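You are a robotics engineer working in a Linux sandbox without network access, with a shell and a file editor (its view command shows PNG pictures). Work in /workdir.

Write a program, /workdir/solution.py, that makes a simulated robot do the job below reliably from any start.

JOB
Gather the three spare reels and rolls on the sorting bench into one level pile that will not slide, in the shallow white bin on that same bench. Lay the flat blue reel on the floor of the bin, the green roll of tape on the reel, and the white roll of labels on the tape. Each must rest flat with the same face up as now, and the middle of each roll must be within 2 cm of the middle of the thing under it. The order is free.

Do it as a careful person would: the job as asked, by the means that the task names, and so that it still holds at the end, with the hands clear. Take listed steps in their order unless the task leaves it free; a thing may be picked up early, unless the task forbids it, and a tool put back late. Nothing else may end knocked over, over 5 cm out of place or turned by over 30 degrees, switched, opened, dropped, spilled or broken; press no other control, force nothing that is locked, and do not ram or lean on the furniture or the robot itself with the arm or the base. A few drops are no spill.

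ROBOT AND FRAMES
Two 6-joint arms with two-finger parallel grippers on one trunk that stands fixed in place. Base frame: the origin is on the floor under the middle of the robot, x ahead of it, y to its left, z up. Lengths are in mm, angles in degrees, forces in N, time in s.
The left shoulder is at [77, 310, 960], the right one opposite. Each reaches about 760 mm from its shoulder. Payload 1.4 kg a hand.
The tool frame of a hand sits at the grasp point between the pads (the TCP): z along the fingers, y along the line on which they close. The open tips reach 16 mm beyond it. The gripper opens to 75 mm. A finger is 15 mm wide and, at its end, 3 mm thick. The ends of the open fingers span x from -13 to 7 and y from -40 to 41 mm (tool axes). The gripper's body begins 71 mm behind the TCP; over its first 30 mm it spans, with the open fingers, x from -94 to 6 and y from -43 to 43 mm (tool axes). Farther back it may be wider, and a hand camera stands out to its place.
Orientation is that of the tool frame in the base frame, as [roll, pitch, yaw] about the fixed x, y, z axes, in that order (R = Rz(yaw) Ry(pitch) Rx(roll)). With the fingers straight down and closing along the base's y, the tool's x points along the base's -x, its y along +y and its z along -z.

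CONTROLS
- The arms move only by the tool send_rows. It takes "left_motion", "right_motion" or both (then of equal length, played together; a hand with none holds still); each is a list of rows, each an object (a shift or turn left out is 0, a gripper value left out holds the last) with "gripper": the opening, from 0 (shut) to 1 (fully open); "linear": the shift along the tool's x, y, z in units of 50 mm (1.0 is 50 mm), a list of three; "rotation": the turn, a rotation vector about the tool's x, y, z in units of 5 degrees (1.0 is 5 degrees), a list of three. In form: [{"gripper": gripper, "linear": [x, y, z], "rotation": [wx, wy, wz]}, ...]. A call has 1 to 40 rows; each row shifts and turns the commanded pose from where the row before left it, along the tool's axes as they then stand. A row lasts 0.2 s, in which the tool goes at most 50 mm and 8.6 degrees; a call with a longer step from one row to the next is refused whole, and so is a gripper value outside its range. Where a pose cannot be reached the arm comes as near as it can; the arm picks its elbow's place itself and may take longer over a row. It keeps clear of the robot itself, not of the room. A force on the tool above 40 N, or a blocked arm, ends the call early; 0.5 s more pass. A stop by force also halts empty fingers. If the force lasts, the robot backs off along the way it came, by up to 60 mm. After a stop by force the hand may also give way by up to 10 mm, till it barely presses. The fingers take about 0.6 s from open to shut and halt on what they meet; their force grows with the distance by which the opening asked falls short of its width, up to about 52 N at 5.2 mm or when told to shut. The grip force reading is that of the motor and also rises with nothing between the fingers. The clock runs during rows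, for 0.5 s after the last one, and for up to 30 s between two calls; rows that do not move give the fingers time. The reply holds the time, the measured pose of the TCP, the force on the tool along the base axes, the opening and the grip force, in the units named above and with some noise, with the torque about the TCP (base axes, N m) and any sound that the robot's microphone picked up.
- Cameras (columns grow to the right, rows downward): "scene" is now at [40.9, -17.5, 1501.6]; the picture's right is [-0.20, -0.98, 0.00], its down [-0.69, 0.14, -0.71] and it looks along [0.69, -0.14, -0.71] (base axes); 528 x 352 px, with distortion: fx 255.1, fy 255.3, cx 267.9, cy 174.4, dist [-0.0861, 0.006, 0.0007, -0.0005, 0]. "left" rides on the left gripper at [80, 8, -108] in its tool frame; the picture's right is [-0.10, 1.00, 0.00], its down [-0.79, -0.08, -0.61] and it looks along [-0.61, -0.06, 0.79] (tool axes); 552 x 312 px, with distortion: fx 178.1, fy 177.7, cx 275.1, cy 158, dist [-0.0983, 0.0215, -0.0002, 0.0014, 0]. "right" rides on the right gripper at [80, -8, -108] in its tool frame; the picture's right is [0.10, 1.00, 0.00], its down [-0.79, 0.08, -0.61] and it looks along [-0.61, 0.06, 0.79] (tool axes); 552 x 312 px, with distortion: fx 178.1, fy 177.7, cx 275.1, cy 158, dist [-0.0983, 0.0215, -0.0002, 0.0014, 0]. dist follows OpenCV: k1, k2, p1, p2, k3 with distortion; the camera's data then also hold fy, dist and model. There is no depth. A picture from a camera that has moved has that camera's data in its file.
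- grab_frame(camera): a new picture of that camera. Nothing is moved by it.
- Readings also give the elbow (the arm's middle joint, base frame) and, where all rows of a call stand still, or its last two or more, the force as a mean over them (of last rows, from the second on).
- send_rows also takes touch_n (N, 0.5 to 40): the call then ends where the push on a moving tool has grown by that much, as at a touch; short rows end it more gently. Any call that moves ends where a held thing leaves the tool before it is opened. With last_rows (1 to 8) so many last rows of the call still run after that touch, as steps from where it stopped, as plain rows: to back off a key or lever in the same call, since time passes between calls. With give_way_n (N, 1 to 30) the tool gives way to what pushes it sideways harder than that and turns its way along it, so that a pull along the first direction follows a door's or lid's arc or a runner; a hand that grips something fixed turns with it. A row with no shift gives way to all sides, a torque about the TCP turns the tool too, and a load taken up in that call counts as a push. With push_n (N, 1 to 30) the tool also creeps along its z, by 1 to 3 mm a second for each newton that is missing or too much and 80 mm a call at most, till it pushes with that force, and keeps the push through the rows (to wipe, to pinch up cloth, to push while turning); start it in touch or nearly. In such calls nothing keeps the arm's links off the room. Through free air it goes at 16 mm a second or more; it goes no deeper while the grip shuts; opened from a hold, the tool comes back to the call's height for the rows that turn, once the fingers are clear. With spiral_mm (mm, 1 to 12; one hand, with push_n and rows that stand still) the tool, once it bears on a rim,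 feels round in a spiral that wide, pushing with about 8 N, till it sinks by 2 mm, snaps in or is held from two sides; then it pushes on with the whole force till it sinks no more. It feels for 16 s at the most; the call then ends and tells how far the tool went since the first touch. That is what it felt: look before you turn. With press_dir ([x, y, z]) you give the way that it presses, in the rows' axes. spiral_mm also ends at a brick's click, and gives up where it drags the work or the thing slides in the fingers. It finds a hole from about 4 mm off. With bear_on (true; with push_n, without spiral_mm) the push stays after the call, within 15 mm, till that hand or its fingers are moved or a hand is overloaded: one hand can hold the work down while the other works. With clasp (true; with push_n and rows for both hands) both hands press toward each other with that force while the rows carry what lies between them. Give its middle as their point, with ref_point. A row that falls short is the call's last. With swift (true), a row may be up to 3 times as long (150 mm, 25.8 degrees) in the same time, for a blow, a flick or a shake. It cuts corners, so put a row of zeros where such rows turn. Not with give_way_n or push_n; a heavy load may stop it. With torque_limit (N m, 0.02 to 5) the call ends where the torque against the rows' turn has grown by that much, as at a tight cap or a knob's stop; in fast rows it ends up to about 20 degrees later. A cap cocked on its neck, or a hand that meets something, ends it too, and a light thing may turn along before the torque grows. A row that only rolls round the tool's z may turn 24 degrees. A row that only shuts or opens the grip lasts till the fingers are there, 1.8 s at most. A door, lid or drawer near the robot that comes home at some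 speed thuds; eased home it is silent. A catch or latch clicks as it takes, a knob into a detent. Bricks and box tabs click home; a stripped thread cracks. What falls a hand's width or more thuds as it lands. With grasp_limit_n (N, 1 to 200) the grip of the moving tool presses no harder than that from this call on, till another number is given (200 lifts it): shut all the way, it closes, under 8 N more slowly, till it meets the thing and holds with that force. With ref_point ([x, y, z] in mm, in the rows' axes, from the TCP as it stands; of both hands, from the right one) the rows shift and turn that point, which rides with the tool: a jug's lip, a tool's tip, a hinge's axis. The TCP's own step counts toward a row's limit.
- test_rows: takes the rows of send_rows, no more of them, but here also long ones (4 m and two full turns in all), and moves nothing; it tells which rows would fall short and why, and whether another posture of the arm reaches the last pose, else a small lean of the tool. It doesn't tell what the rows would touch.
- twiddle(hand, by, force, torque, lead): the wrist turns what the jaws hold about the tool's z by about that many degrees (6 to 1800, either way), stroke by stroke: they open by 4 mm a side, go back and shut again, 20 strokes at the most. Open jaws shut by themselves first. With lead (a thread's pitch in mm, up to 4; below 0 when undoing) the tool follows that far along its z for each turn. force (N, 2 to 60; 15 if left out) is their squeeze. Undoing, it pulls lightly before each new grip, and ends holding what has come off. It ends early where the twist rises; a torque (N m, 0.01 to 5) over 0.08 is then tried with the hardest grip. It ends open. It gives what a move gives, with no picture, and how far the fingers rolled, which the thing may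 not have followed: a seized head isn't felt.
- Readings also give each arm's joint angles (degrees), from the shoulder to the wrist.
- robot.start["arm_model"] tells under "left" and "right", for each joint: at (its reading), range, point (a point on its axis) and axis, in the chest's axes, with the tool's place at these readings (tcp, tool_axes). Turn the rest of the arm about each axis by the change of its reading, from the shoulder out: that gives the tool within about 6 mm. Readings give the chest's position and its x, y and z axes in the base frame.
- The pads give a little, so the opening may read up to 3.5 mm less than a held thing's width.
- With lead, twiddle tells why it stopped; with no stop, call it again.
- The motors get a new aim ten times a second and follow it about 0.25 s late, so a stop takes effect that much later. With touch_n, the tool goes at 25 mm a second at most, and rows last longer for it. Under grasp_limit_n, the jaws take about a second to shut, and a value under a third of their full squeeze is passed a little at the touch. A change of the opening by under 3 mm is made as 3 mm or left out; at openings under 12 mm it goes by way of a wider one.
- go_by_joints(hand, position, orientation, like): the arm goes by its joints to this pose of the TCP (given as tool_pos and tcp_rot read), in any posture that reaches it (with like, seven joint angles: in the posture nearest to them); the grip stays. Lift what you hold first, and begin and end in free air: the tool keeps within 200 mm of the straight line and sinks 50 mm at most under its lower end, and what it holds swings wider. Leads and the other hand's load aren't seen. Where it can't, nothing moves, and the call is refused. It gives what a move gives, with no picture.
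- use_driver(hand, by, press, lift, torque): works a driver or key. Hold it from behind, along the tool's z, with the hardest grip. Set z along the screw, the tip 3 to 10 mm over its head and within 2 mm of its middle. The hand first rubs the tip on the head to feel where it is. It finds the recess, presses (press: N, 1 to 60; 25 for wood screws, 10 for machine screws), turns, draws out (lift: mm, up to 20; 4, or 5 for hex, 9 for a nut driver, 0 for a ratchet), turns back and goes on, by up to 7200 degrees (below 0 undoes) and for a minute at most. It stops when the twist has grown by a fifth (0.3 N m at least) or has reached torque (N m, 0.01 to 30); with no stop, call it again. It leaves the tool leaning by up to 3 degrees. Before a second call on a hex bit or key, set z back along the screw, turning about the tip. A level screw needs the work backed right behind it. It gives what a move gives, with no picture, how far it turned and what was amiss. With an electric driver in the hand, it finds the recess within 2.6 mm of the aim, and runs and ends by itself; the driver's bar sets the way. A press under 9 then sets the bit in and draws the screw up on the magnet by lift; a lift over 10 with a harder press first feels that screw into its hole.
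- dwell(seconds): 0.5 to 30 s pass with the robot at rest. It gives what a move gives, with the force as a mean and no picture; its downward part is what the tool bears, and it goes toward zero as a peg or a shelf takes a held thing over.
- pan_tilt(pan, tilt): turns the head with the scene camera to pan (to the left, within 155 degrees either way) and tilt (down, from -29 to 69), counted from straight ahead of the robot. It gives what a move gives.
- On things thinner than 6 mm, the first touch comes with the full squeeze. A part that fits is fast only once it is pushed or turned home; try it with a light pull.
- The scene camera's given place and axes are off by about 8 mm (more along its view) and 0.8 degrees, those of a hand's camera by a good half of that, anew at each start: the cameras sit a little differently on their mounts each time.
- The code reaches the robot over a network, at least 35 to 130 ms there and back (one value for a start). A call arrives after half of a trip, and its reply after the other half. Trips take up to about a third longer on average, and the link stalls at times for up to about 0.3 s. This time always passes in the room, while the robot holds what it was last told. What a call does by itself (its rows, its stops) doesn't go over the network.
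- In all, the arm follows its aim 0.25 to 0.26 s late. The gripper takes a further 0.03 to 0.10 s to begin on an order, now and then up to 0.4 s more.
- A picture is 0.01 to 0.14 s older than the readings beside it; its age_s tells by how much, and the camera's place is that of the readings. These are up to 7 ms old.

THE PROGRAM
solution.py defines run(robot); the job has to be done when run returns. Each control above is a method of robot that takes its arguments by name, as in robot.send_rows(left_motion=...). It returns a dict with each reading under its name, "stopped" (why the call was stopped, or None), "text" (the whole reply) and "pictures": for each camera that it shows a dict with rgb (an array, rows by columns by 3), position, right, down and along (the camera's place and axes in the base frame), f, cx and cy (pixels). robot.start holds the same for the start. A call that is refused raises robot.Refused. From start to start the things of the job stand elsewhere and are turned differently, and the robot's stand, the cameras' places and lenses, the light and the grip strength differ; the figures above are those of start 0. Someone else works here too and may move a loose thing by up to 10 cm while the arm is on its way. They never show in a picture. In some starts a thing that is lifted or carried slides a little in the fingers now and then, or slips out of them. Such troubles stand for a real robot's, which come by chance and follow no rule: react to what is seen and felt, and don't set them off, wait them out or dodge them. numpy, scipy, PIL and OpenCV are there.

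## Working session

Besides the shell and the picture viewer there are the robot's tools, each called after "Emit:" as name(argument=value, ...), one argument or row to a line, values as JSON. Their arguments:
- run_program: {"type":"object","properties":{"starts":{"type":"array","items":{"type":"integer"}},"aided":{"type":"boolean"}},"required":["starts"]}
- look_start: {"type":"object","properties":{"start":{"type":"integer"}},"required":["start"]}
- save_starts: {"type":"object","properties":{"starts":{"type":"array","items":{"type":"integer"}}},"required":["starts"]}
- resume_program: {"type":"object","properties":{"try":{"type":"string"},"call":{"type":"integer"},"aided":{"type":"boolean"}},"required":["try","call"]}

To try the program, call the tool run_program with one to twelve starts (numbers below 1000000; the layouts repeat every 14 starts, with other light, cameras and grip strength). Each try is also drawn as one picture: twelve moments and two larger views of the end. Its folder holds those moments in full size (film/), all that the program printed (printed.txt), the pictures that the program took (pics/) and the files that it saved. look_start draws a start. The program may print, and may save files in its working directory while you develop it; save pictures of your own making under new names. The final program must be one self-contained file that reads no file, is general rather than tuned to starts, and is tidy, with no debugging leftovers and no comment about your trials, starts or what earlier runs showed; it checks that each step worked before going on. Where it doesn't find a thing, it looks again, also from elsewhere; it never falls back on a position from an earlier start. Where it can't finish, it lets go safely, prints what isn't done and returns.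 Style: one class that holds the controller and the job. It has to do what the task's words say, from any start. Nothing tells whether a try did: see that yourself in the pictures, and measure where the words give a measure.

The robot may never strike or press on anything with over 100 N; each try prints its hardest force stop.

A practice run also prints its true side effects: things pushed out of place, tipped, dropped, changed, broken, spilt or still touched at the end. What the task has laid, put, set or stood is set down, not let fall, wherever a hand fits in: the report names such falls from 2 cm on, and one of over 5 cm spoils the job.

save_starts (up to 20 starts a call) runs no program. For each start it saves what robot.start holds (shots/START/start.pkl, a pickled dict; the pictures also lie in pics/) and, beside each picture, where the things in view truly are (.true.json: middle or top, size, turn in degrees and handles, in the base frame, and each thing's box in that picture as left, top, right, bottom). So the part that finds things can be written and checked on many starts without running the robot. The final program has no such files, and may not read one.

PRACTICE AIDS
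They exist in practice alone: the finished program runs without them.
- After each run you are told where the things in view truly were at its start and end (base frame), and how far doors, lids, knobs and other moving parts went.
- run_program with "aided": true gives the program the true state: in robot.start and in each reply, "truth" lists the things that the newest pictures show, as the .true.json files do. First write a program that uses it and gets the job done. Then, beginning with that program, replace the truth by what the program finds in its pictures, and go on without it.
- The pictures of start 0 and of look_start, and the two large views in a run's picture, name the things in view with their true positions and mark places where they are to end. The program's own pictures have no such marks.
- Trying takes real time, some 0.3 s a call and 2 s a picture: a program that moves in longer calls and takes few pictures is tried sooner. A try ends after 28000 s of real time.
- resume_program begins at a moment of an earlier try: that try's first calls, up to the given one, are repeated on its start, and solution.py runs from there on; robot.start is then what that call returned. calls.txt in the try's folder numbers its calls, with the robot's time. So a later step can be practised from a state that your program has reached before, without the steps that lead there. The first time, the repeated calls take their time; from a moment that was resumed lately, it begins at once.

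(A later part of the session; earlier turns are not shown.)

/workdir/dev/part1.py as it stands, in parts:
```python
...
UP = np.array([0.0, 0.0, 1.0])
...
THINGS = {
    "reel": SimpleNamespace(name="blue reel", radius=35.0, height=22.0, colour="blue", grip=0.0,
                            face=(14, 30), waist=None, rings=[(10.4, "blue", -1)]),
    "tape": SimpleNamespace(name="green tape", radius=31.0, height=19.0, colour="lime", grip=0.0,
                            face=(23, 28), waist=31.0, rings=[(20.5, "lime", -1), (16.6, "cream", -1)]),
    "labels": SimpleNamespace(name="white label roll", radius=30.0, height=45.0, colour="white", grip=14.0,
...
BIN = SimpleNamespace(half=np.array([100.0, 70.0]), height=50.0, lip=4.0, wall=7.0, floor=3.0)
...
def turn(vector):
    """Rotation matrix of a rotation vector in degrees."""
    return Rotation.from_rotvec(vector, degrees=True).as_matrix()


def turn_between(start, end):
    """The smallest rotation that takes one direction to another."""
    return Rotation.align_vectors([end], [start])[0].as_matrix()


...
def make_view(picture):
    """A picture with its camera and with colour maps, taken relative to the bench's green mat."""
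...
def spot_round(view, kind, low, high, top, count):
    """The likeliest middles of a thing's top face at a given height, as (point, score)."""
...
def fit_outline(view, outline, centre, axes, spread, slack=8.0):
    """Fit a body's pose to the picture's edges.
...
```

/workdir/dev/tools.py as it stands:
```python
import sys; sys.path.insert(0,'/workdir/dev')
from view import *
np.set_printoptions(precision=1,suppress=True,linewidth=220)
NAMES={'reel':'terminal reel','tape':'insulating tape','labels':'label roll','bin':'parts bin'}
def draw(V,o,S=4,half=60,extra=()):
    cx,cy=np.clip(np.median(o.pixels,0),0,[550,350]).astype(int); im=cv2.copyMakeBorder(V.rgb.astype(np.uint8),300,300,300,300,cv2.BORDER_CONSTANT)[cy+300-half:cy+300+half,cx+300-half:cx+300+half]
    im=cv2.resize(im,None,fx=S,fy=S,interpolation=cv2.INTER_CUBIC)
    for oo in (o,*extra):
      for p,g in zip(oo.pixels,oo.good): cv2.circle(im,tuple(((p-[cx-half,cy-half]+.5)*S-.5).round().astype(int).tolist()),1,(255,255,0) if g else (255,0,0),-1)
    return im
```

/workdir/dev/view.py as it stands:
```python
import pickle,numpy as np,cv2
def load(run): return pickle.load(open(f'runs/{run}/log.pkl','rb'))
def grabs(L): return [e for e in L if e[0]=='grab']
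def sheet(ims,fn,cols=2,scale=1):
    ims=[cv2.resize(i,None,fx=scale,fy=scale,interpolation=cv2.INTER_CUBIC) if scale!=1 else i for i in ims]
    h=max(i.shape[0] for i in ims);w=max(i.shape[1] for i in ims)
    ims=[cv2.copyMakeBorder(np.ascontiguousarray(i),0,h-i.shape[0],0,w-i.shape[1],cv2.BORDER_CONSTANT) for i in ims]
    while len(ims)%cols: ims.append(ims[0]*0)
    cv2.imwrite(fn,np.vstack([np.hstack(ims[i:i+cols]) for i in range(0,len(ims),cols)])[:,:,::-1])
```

View /tmp/h.png

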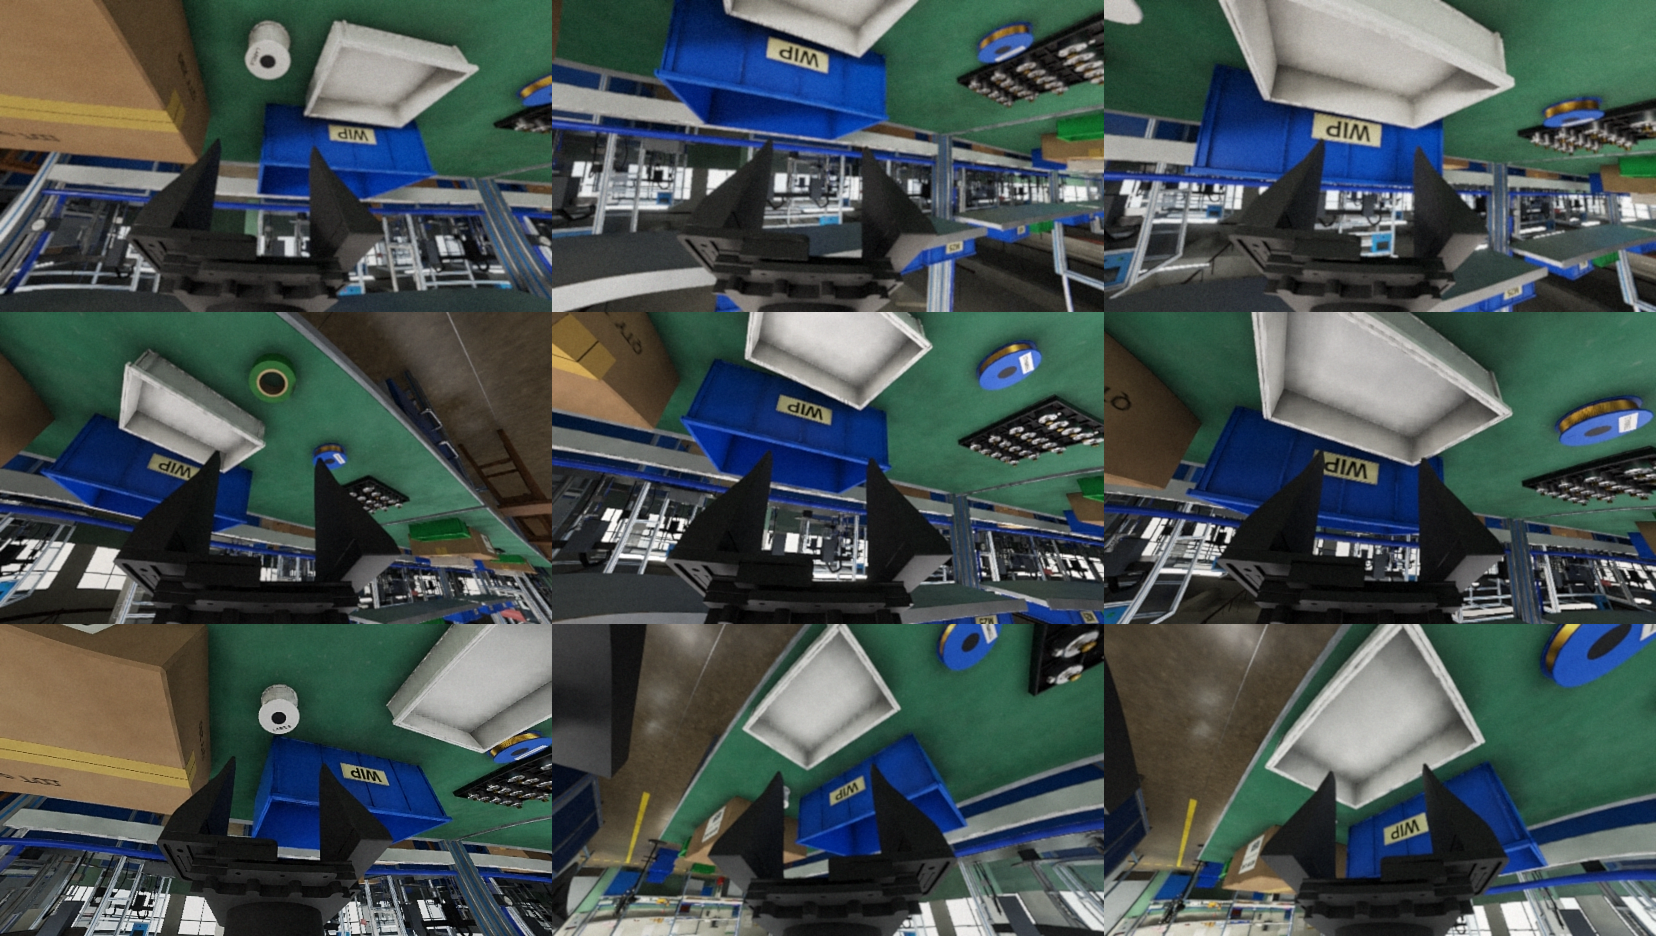

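```bash
cd /workdir; cat > dev/t6.py <<'E'
from tools import *; from part1 import *
import part1
T=[];cases=[]
for run,i,kind in (('004_start0',24,'labels'),('004_start0',25,'labels'),('004_start3',14,'tape'),('004_start3',15,'tape'),('004_start0',14,'tape'),('004_start5',4,'reel'),('004_start5',24,'labels'),('004_start10',4,'reel')):
    G=grabs(load(run)); g=G[i]; V=make_view(g[2]['pictures'][g[1]])
    tr=np.array(g[4][NAMES[kind]]['centre']);tr[2]=820+THINGS[kind].height
    c,s=spot_round(V,kind,tr[:2]-40,tr[:2]+40,tr[2],1)[0]
    o=fit_outline(V,partial(round_outline,kind),c,np.eye(3),[15,15,12,5,5,.1]); o=fit_outline(V,partial(round_outline,kind),o.centre,o.axes,[15,15,12,5,5,.1],3)
    Re=turn_between(o.axes[:,2],UP); V.origin=tr+Re@(V.origin-o.centre); V.axes=V.axes@Re.T
    tb=g[4]['parts bin']; b=np.array(tb['centre'])+[0,0,25]
    f=fit_outline(V,bin_outline,b,turn(tb['yaw']*UP),[15,15,.5,.1,.1,4],10)
    print(run,i,'q',o.quality,f.quality,f.centre-b); cases.append((V,f)); T.append(draw(V,f,2,125))
sheet(T,'/tmp/h.png',4)
for hx,hy,lip in [(100,70,4),(100,70,2),(100,70,6),(100,70,0),(102,72,4),(102,72,6),(104,74,6),(98,68,2),(102,70,4),(100,72,4)]:
    BIN.half=np.array([hx,hy],float);BIN.lip=lip
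    print(hx,hy,lip,np.array([fit_outline(V,bin_outline,f.centre,f.axes,[15,15,1,.3,.3,4],6).quality*100 for V,f in cases]))
E
python3 dev/t6.py
```

```text
004_start0 24 q 0.9 0.475 [-4.7 -3.7 -0. ]
004_start0 25 q 0.9285714285714286 0.475 [-4.9 -3.6  0. ]
004_start3 14 q 0.9333333333333333 0.6875 [-6.1 -2.9  0.2]
004_start3 15 q 0.9222222222222223 0.7375 [-7.6 -5.9  0.3]
004_start0 14 q 0.9333333333333333 0.5125 [-0.5 -5.1 -0. ]
004_start5 4 q 0.8589743589743589 0.4875 [ 4.2 -1.1 -0. ]
004_start5 24 q 0.9 0.525 [0.2 2.1 0.1]
004_start10 4 q 0.7948717948717948 0.425 [-0.8  1.6 -0. ]
100 70 4 [47.5 76.2 85.  86.2 50.  48.8 53.8 42.5]
100 70 2 [86.2 96.2 76.2 85.  57.5 47.5 71.2 67.5]
100 70 6 [48.8 72.5 91.2 88.8 50.  47.5 52.5 42.5]
100 70 0 [95.  93.8 70.  67.5 66.2 56.2 70.  67.5]
102 72 4 [96.2 96.2 91.2 86.2 67.5 53.8 70.  61.3]
102 72 6 [90.  93.8 93.8 88.8 62.5 47.5 68.8 71.2]
104 74 6 [96.2 96.2 92.5 88.8 72.5 53.8 81.2 86.2]
98 68 2 [47.5 71.2 65.  75.  63.7 50.  52.5 47.5]
102 70 4 [72.5 71.2 92.5 86.2 52.5 48.8 68.8 61.3]
100 72 4 [71.2 96.2 67.5 66.2 67.5 53.8 57.5 83.8]
```

View /tmp/h.png

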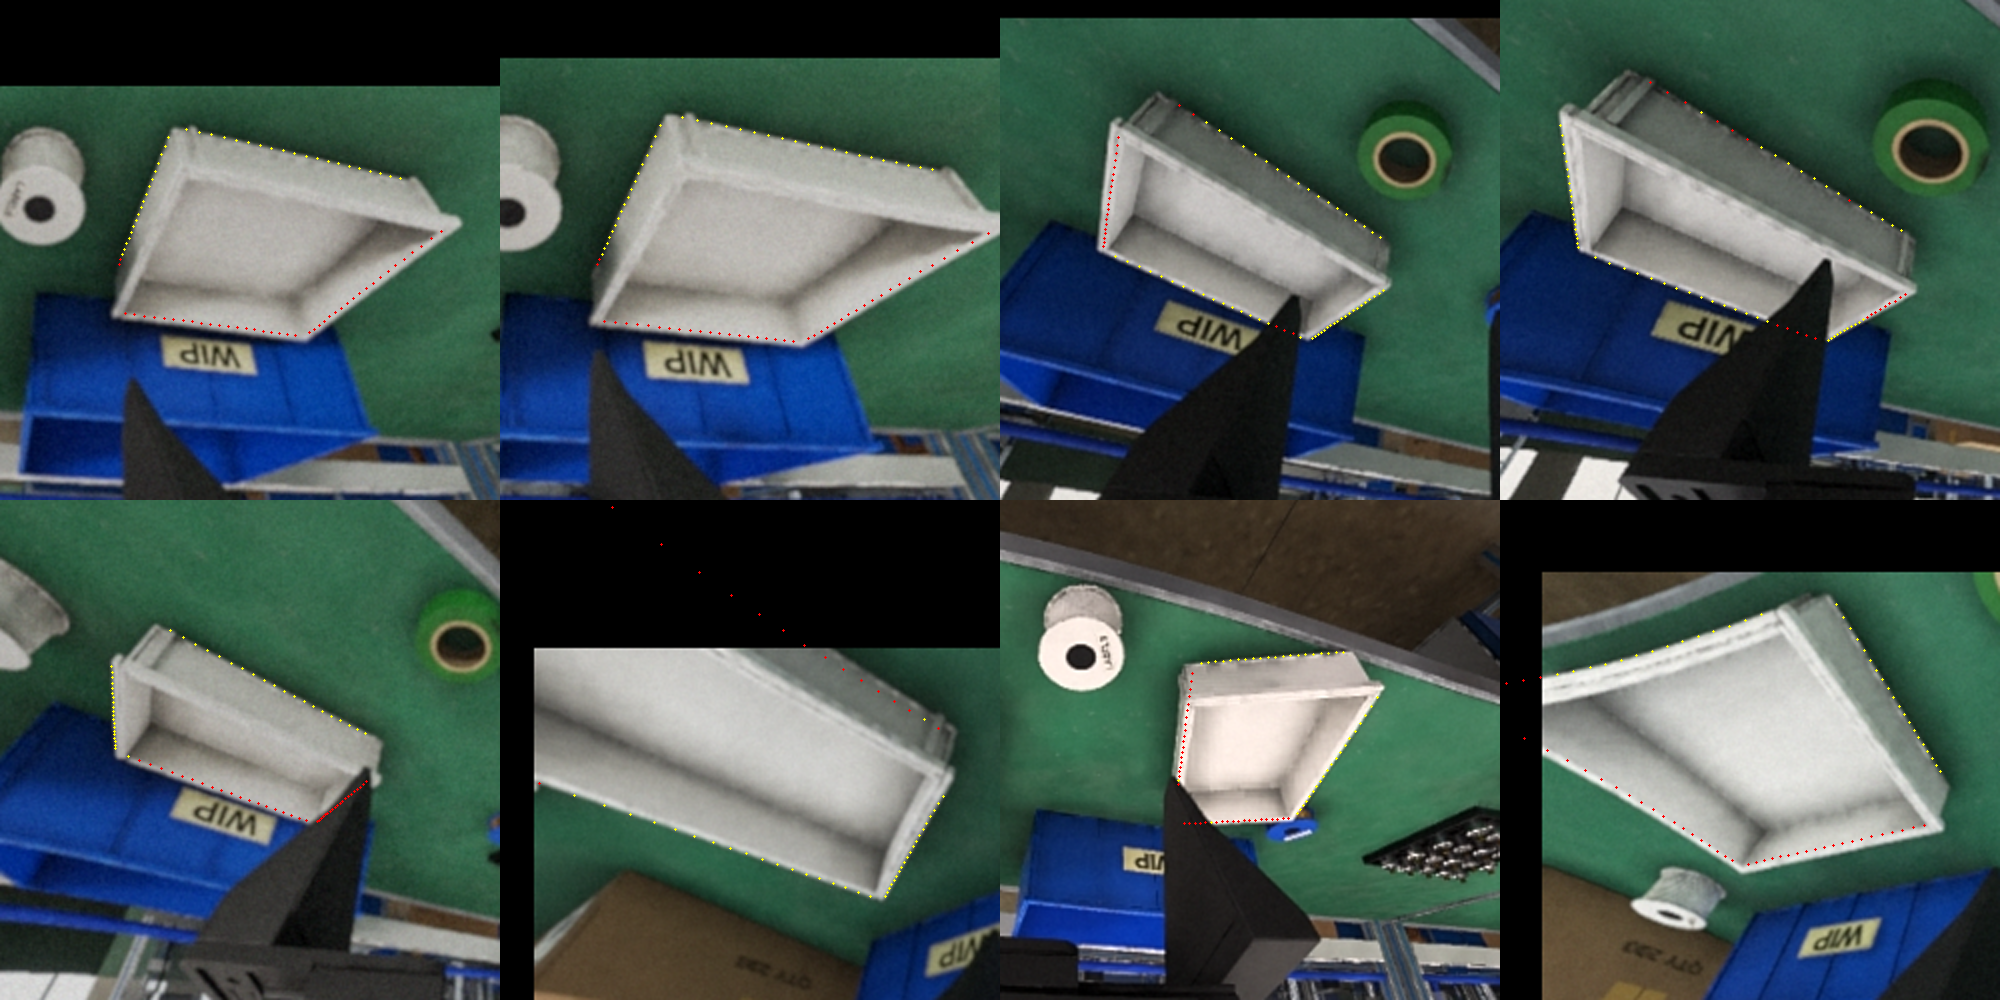

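```bash
cd /workdir; sed -i 's/^for hx,hy,lip in .*/for hx,hy,lip in [(103,73,3),(103,73,5),(104,74,4),(104,74,5),(104,74,6),(105,75,4),(105,75,5),(105,75,6),(105,75,7),(106,76,6),(106,76,8),(107,77,7)]:/' dev/t6.py; sed -i 's/print(hx,hy,lip,np.array(\(.*\)))$/q=np.array(\1); print(hx,hy,lip,q,q.mean())/; s/\[15,15,1,.3,.3,4\],6/[15,15,.7,.15,.15,4],10/' dev/t6.py; python3 dev/t6.py | tail -12
```

```text
103 73 3 [95.  95.  92.5 67.5 72.5 53.8 85.  83.8] 80.625
103 73 5 [96.2 96.2 92.5 86.2 67.5 53.8 68.8 85. ] 80.78125
104 74 4 [95.  96.2 87.5 56.2 71.2 53.8 85.  86.2] 78.90625
104 74 5 [96.2 96.2 91.2 66.2 71.2 53.8 83.8 86.2] 80.625
104 74 6 [96.2 96.2 92.5 80.  68.8 53.8 72.5 86.2] 80.78125
105 75 4 [95.  93.8 46.2 45.  75.  47.5 85.  86.2] 71.71875
105 75 5 [96.2 96.2 46.2 45.  75.  53.8 85.  86.2] 72.96875
105 75 6 [96.2 96.2 46.2 45.  73.8 53.8 85.  86.2] 72.8125
105 75 7 [96.2 96.2 65.  45.  73.8 52.5 82.5 86.2] 74.6875
106 76 6 [96.2 96.2 47.5 43.8 76.2 47.5 85.  70. ] 70.3125
106 76 8 [97.5 96.2 46.2 41.2 73.8 53.8 85.  70. ] 70.46875
107 77 7 [95.  96.2 47.5 41.2 73.8 46.2 86.2 68.8] 69.375
```

```bash
cd /workdir; grep -n -i -A32 "def .*finger\|def calib" dev/vis0.py | head -90; echo ------; cat dev/t3.py; echo -----; cat dev/t2.py; tail -30 runs/004_start3/printed.txt | cut -c1-220
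```

```text
------
import sys; sys.path.insert(0,'/workdir/dev')
from view import *; from vis0 import *
from scipy.optimize import least_squares
np.set_printoptions(precision=2,suppress=True,linewidth=200)
P=[]
def toolview(p,rd,h):
    V=classes(make_view(p)); sg=1 if h=='left' else -1
    al=np.array([-.6095,-.06*sg,.7905]); rt=np.array([-.098*sg,.9952,0]); rt-=al*(al@rt); al/=np.linalg.norm(al); rt/=np.linalg.norm(rt)
    V.origin=np.array([80,8.*sg,-108]); V.axes=np.array([rt,np.cross(al,rt),al]); V.o0=V.origin.copy(); V.gap=rd[h+'_finger_gap']; V.h=h
    V.m['finger']=ramp(V.l,-.25,-.6)*ramp(V.v,.9,.6)
    return V
for s in range(14):
    d=pickle.load(open(f'shots/{s}/start.pkl','rb'))
    for h in ('left','right'): P.append(toolview(d['pictures'][h],d,h))
ZI=np.array([13,9,4,-2,-10,-18,-26.]); ZO=np.array([14,10,5,0,-6,-12,-18,-24.])
def model(m,gap):
    xi=m[:7]; yo=m[7:15]
    zi=np.linspace(13,-26,16); zo=np.linspace(14,-24,16)
    I=np.stack([np.interp(-zi,-ZI,xi),0*zi+gap/2+.4,zi],1)
    O=np.stack([0*zo+m[15],gap/2+np.interp(-zo,-ZO,yo),zo],1)
    tip=np.array([[m[16],gap/2+.9,16],[m[16],gap/2+2.4,16]])
    return [I,O,tip]
def pts(V,m,sh):
    V.origin=V.o0+sh; U=[];N=[]
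    for sg in (1,-1):
        M=model(m,V.gap); mid=project(V,np.array([0,sg*(V.gap/2+3),-5]))
        for k,L in enumerate(M):
            uv=project(V,L*[1,sg,1]); t=np.gradient(uv,axis=0); n=t[:,::-1]*[1,-1]; n/=np.linalg.norm(n,axis=1)[:,None]
            want=[np.array([-sg,0]),np.array([sg,0]),np.array([0,-1])][k]
            n*=np.sign(n@want)[:,None]; U.append(uv);N.append(n)
    return np.vstack(U),np.vstack(N)
def calib(V,m):
    g=np.array([[x,y,z] for x in np.arange(-12,12.1,2) for y in np.arange(-12,12.1,2) for z in np.arange(-16,16.1,4)])
    best=None
    uv0,n=pts(V,m,np.zeros(3))
    J=np.stack([pts(V,m,d)[0]-uv0 for d in np.eye(3)],-1)
    U=uv0[None]+np.einsum('pij,gj->gpi',J,g)
    S=(sample(V.m['finger'],U-2*n)-sample(V.m['finger'],U+2*n)).mean(1)
    sh=g[S.argmax()]
    for w in (4,3,2):
        uv,n=pts(V,m,sh); off,ok=edges(V,uv,n,w,'finger'); tg=uv+off[:,None]*n
        r=least_squares(lambda s:np.sum((pts(V,m,s)[0]-tg)*n,1)*ok,sh,loss='cauchy',f_scale=.7); sh=r.x
    return sh,tg,n,ok,r.fun
m=np.load('/tmp/m.npy'); m[:7]+=1; m[15:]+=1
for it in range(3):
    C=[calib(V,m) for V in P]
    def f(x):
        r=[np.sum((pts(V,x[:17],x[17+3*i:20+3*i])[0]-c[1])*c[2],1)*c[3] for i,(V,c) in enumerate(zip(P,C))]
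        return np.concatenate(r+[x[17:]/6,x[17::3].mean(keepdims=True)*10,[(x[15]-6)*2],(x[:17]-m)*.05])
    r=least_squares(f,np.r_[m,np.concatenate([c[0] for c in C])],loss='soft_l1',f_scale=.5,max_nfev=8); m=r.x[:17]
    print(m,np.mean([c[0] for c in C],0),np.std([c[0] for c in C],0),np.median([np.sqrt(np.mean(c[4]**2)) for c in C]))

np.save('/tmp/m2.npy',m)
from base import *
for run in ('004_start0','004_start3','004_start5','004_start10'):
    G=grabs(load(run)); SH={}
    for h in ('left','right'):
        c=[calib(toolview(g[2]['pictures'][h],g[3],h),m)[0] for g in [g for g in G if g[1]==h and g[3][h+'_finger_gap']>70][:5]]
        if c: SH[h]=np.median(c,0)
    for i,g in enumerate(G):
        for kind,t in TH.items():
            if g[5]==t['name']:
                h=g[1]; R=Ro.from_euler('xyz',g[3][h+'_tcp_rot'],degrees=True).as_matrix(); tp=np.array(g[3][h+'_tool_pos'])
                V=classes(make_view(g[2]['pictures'][h],R@SH[h])); tr=np.array(g[4][t['name']]['centre']);tr[2]=820+t['h']
                c,s=find(V,kind,tr[2],tr,60); o=fit(V,kind,c)
                Re=Ro.align_vectors([UP],[o.n])[0]; e=tr-Re.apply(o.c-tp)-tp
                Z=Ro.from_euler('z',-azim(h,tr),degrees=True)
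                if run!='004_start3': print(run[9:],i,h[0],kind,'q%.2f'%o.q,'tcp err(r,t,z)',Z.apply(e).round(1),'n',Z.apply(np.degrees(o.n))[:2].round(1),'rel',Z.apply(tr-tp).round(0))
-----
import sys; sys.path.insert(0,'/workdir/dev')
from view import *; from vis0 import *
from scipy.optimize import least_squares
np.set_printoptions(precision=2,suppress=True,linewidth=200)
P=[]
def toolview(p,rd,h):
    V=classes(make_view(p)); sg=1 if h=='left' else -1
    al=np.array([-.6095,-.06*sg,.7905]); rt=np.array([-.098*sg,.9952,0]); rt-=al*(al@rt); al/=np.linalg.norm(al); rt/=np.linalg.norm(rt)
    V.origin=np.array([80,8.*sg,-108]); V.axes=np.array([rt,np.cross(al,rt),al]); V.o0=V.origin.copy(); V.gap=rd[h+'_finger_gap']; V.h=h
    V.m['finger']=ramp(V.l,-.25,-.6)*ramp(V.v,.9,.6)
    return V
for s in range(14):
    d=pickle.load(open(f'shots/{s}/start.pkl','rb'))
    for h in ('left','right'): P.append(toolview(d['pictures'][h],d,h))
ZI=np.array([13,9,4,-2,-10,-18,-26.]); ZO=np.array([14,10,5,0,-6,-12,-18,-24.])
def model(m,gap):
    xi=m[:7]; yo=m[7:15]
    zi=np.linspace(13,-26,16); zo=np.linspace(14,-24,16)
    I=np.stack([np.interp(-zi,-ZI,xi),0*zi+gap/2,zi],1)
    O=np.stack([0*zo+m[15],gap/2+np.interp(-zo,-ZO,yo),zo],1)
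    tip=np.array([[m[16],gap/2+.5,16],[m[16],gap/2+2,16]])
    return [I,O,tip]
def pts(V,m,sh):
    V.origin=V.o0+sh; U=[];N=[]
    for sg in (1,-1):
        M=model(m,V.gap); mid=project(V,np.array([0,sg*(V.gap/2+3),-5]))
        for k,L in enumerate(M):
            uv=project(V,L*[1,sg,1]); t=np.gradient(uv,axis=0); n=t[:,::-1]*[1,-1]; n/=np.linalg.norm(n,axis=1)[:,None]
            want=[np.array([-sg,0]),np.array([sg,0]),np.array([0,-1])][k]
            n*=np.sign(n@want)[:,None]; U.append(uv);N.append(n)
    return np.vstack(U),np.vstack(N)
def calib(V,m):
    g=np.array([[x,y,z] for x in np.arange(-12,12.1,2) for y in np.arange(-12,12.1,2) for z in np.arange(-16,16.1,4)])
    best=None
    uv0,n=pts(V,m,np.zeros(3))
    J=np.stack([pts(V,m,d)[0]-uv0 for d in np.eye(3)],-1)
    U=uv0[None]+np.einsum('pij,gj->gpi',J,g)
    S=(sample(V.m['finger'],U-2*n)-sample(V.m['finger'],U+2*n)).mean(1)
    sh=g[S.argmax()]
    for w in (4,3,2):
        uv,n=pts(V,m,sh); off,ok=edges(V,uv,n,w,'finger'); tg=uv+off[:,None]*n
        r=least_squares(lambda s:np.sum((pts(V,m,s)[0]-tg)*n,1)*ok,sh,loss='cauchy',f_scale=.7); sh=r.x
    return sh,tg,n,ok,r.fun
m=np.r_[[-4,-8,-11,-14,-20,-27,-33],[3,4.5,6,7,9.5,12,14.5,17],5,3]
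for it in range(5):
    C=[calib(V,m) for V in P]
    def f(x):
        r=[np.sum((pts(V,x[:17],x[17+3*i:20+3*i])[0]-c[1])*c[2],1)*c[3] for i,(V,c) in enumerate(zip(P,C))]
        return np.concatenate(r+[x[17:]/6,[(x[15]-5)*2],(x[:17]-m)*.05])
    r=least_squares(f,np.r_[m,np.concatenate([c[0] for c in C])],loss='soft_l1',f_scale=.5,max_nfev=8); m=r.x[:17]
    print(m,np.mean([c[0] for c in C],0),np.std([c[0] for c in C],0),np.median([np.sqrt(np.mean(c[4]**2)) for c in C]))
C=[calib(V,m) for V in P];T=[]
for V,c in zip(P,C):
    print(V.h,c[0],'%.2f %.2f'%(c[3].mean(),np.sqrt(np.mean(c[4]**2))),end=' | ')
    im=cv2.resize(np.clip(V.rgb[120:200,195:355]*2,0,255).astype(np.uint8),None,fx=4,fy=4,interpolation=cv2.INTER_CUBIC)
    for p in pts(V,m,c[0])[0]: cv2.circle(im,tuple(((p-[195,120]+.5)*4-.5).round().astype(int).tolist()),1,(255,0,0),-1)
    T.append(im)
sheet(T[2:8],'/tmp/h.png',2)
np.save('/tmp/m.npy',m)
for run in ('004_start0','004_start5'):
    print()
    for g in grabs(load(run))[1:33:1]:
        if g[1]!='scene':
            V=toolview(g[2]['pictures'][g[1]],g[3],g[1]); c=calib(V,m); print(g[1][0],int(V.gap),c[0].round(1),'%.2f %.2f'%(c[3].mean(),np.sqrt(np.mean(c[4]**2))),end=' | ')
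right cmd [ 420.1 -121.9  874. ] err [ 0.3 -1.2 -1.8] rot [-0.2  0.2  0. ] F [-2.1, -0.4, 1.1] None t 43.3 []
right cmd [ 420.1 -121.9  899. ] err [ -2.9  -2.9 -11.8] rot [-0.9  1.6  0. ] F [0.1, -0.2, -3.0] None t 44.2 []
right cmd [ 384.2 -139.6 1030. ] err [-1.   1.2 -0.7] rot [ 0.4 -0.4  0.1] F [-2.6, -2.1, -4.1] None t 45.7 []
right cmd [ 152.3 -553.7 1040. ] err [ 2.5 -1.  -1.2] rot [ 0.  -0.9 -0.1] F [1.7, -2.9, 3.6] None t 49.8 []
label roll right 364.5600087777045 20
right cmd [ 352.4 -385.2 1030. ] err [-5.3  3.  -2.6] rot [0.9 0.6 0.5] F [-3.7, 0.6, -2.8] None t 52.2 []
right cmd [ 371.6 -390.8 1005. ] err [ 1.7 -1.2  5.7] rot [-0.2 -0.6  0. ] F [-1.8, -0.4, 1.2] None t 53.0 []
right cmd [ 390.8 -396.4  960. ] err [ 1.2 -0.2  3.9] rot [-0.1 -0.5 -0.4] F [0.4, -1.4, 1.9] None t 54.1 []
right cmd [ 395.4 -379.   960. ] err [-0.9 -1.4 -0.6] rot [-0.1  0.1 -0.3] F [1.1, -0.8, 3.0] None t 55.0 []
right cmd [ 390.8 -396.4  960. ] err [ 0.5  3.5 -1.4] rot [-0.   0.3  0.5] F [1.3, 0.6, 2.0] None t 55.9 []
right cmd [ 385.3 -413.6  960. ] err [-0.2 -1.  -1.4] rot [-0.1  0.2 -0. ] F [0.7, -0.2, 0.2] None t 56.8 []
right cmd [ 390.8 -396.4  960. ] err [-1.9 -1.  -1.6] rot [-0.1  0.4 -0.1] F [4.9, -2.9, 0.9] None t 57.8 []
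right cmd [ 390.8 -396.4  925. ] err [ 2.2 -2.3  7.3] rot [-0.5 -1.2 -0.1] F [0.2, -0.1, 2.1] None t 58.7 []
right cmd [ 390.8 -396.4  900. ] err [-1.2  0.8 -3.9] rot [ 0.3  0.3 -0.2] F [-5.3, 0.1, 0.8] None t 59.6 []
right cmd [ 390.8 -396.4  925. ] err [-1.3  1.6 -9.8] rot [ 0.5  1.4 -0. ] F [0.0, -1.7, -3.0] None t 60.5 []
right cmd [ 352.4 -385.2 1030. ] err [ 1.1 -0.4  0.2] rot [-0.2 -0.6  0.1] F [-0.2, 0.4, -2.4] None t 62.0 []
right cmd [ 152.3 -553.7 1040. ] err [ 0.6 -1.6  2.8] rot [ 0.2 -0.   0.1] F [0.8, 1.9, -2.4] None t 64.5 []
parts bin right 534.1956570396281 28
right cmd [ 498.9 -200.6 1030. ] err [-2.  -3.6  6.1] rot [-0.1 -0.5  0. ] F [-3.7, -1.4, -2.0] None t 68.5 []
right cmd [ 542.  -190.8 1040. ] err [1.2 1.6 2.4] rot [-0.1 -0.5 -0.1] F [-9.1, -2.8, -5.2] None t 69.5 []
right cmd [ 561.5 -186.4  995. ] err [-1.9  1.4  1.8] rot [ 0.  -0.4 -0. ] F [0.1, -0.5, 2.8] None t 70.6 []
right cmd [ 554.9 -160.3  995. ] err [-1.3 -1.9 -6. ] rot [-0.1  0.9 -0.3] F [-6.4, -2.4, -2.7] None t 71.5 []
right cmd [ 561.5 -186.4  995. ] err [-1.2  4.6 -2.7] rot [-0.   0.4  0.5] F [3.3, 2.4, 1.1] None t 72.4 []
right cmd [ 566.8 -212.8  995. ] err [ 1.  -0.7 -2.3] rot [ 0.   0.3 -0.1] F [4.5, 1.3, 2.5] None t 73.3 []
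right cmd [ 561.5 -186.4  995. ] err [ 2.2 -2.9 -2.3] rot [ 0.   0.  -0.5] F [4.6, 0.9, 1.6] None t 74.2 []
right cmd [ 561.5 -186.4  960. ] err [ 1.2 -1.1  0. ] rot [-0.   0.2 -0.2] F [13.5, 2.3, 3.7] None t 75.1 []
right cmd [ 561.5 -186.4  935. ] err [-1.4  0.4 -0.8] rot [-0.   0.2  0.1] F [11.0, 2.8, 2.2] None t 76.0 []
right cmd [ 561.5 -186.4  960. ] err [0.8 2.  4.6] rot [ 0.1 -0.6  0.1] F [-7.1, -1.3, -2.8] None t 76.9 []
right cmd [ 498.9 -200.6 1030. ] err [5.  1.5 1.1] rot [ 0.2 -0.8  0.2] F [5.5, 1.2, 2.7] None t 78.2 []
right cmd [ 152.3 -553.7 1040. ] err [-2.1 -3.6  5.3] rot [-0.6  0.4  0.1] F [0.8, -2.9, 2.8] None t 82.5 []
```

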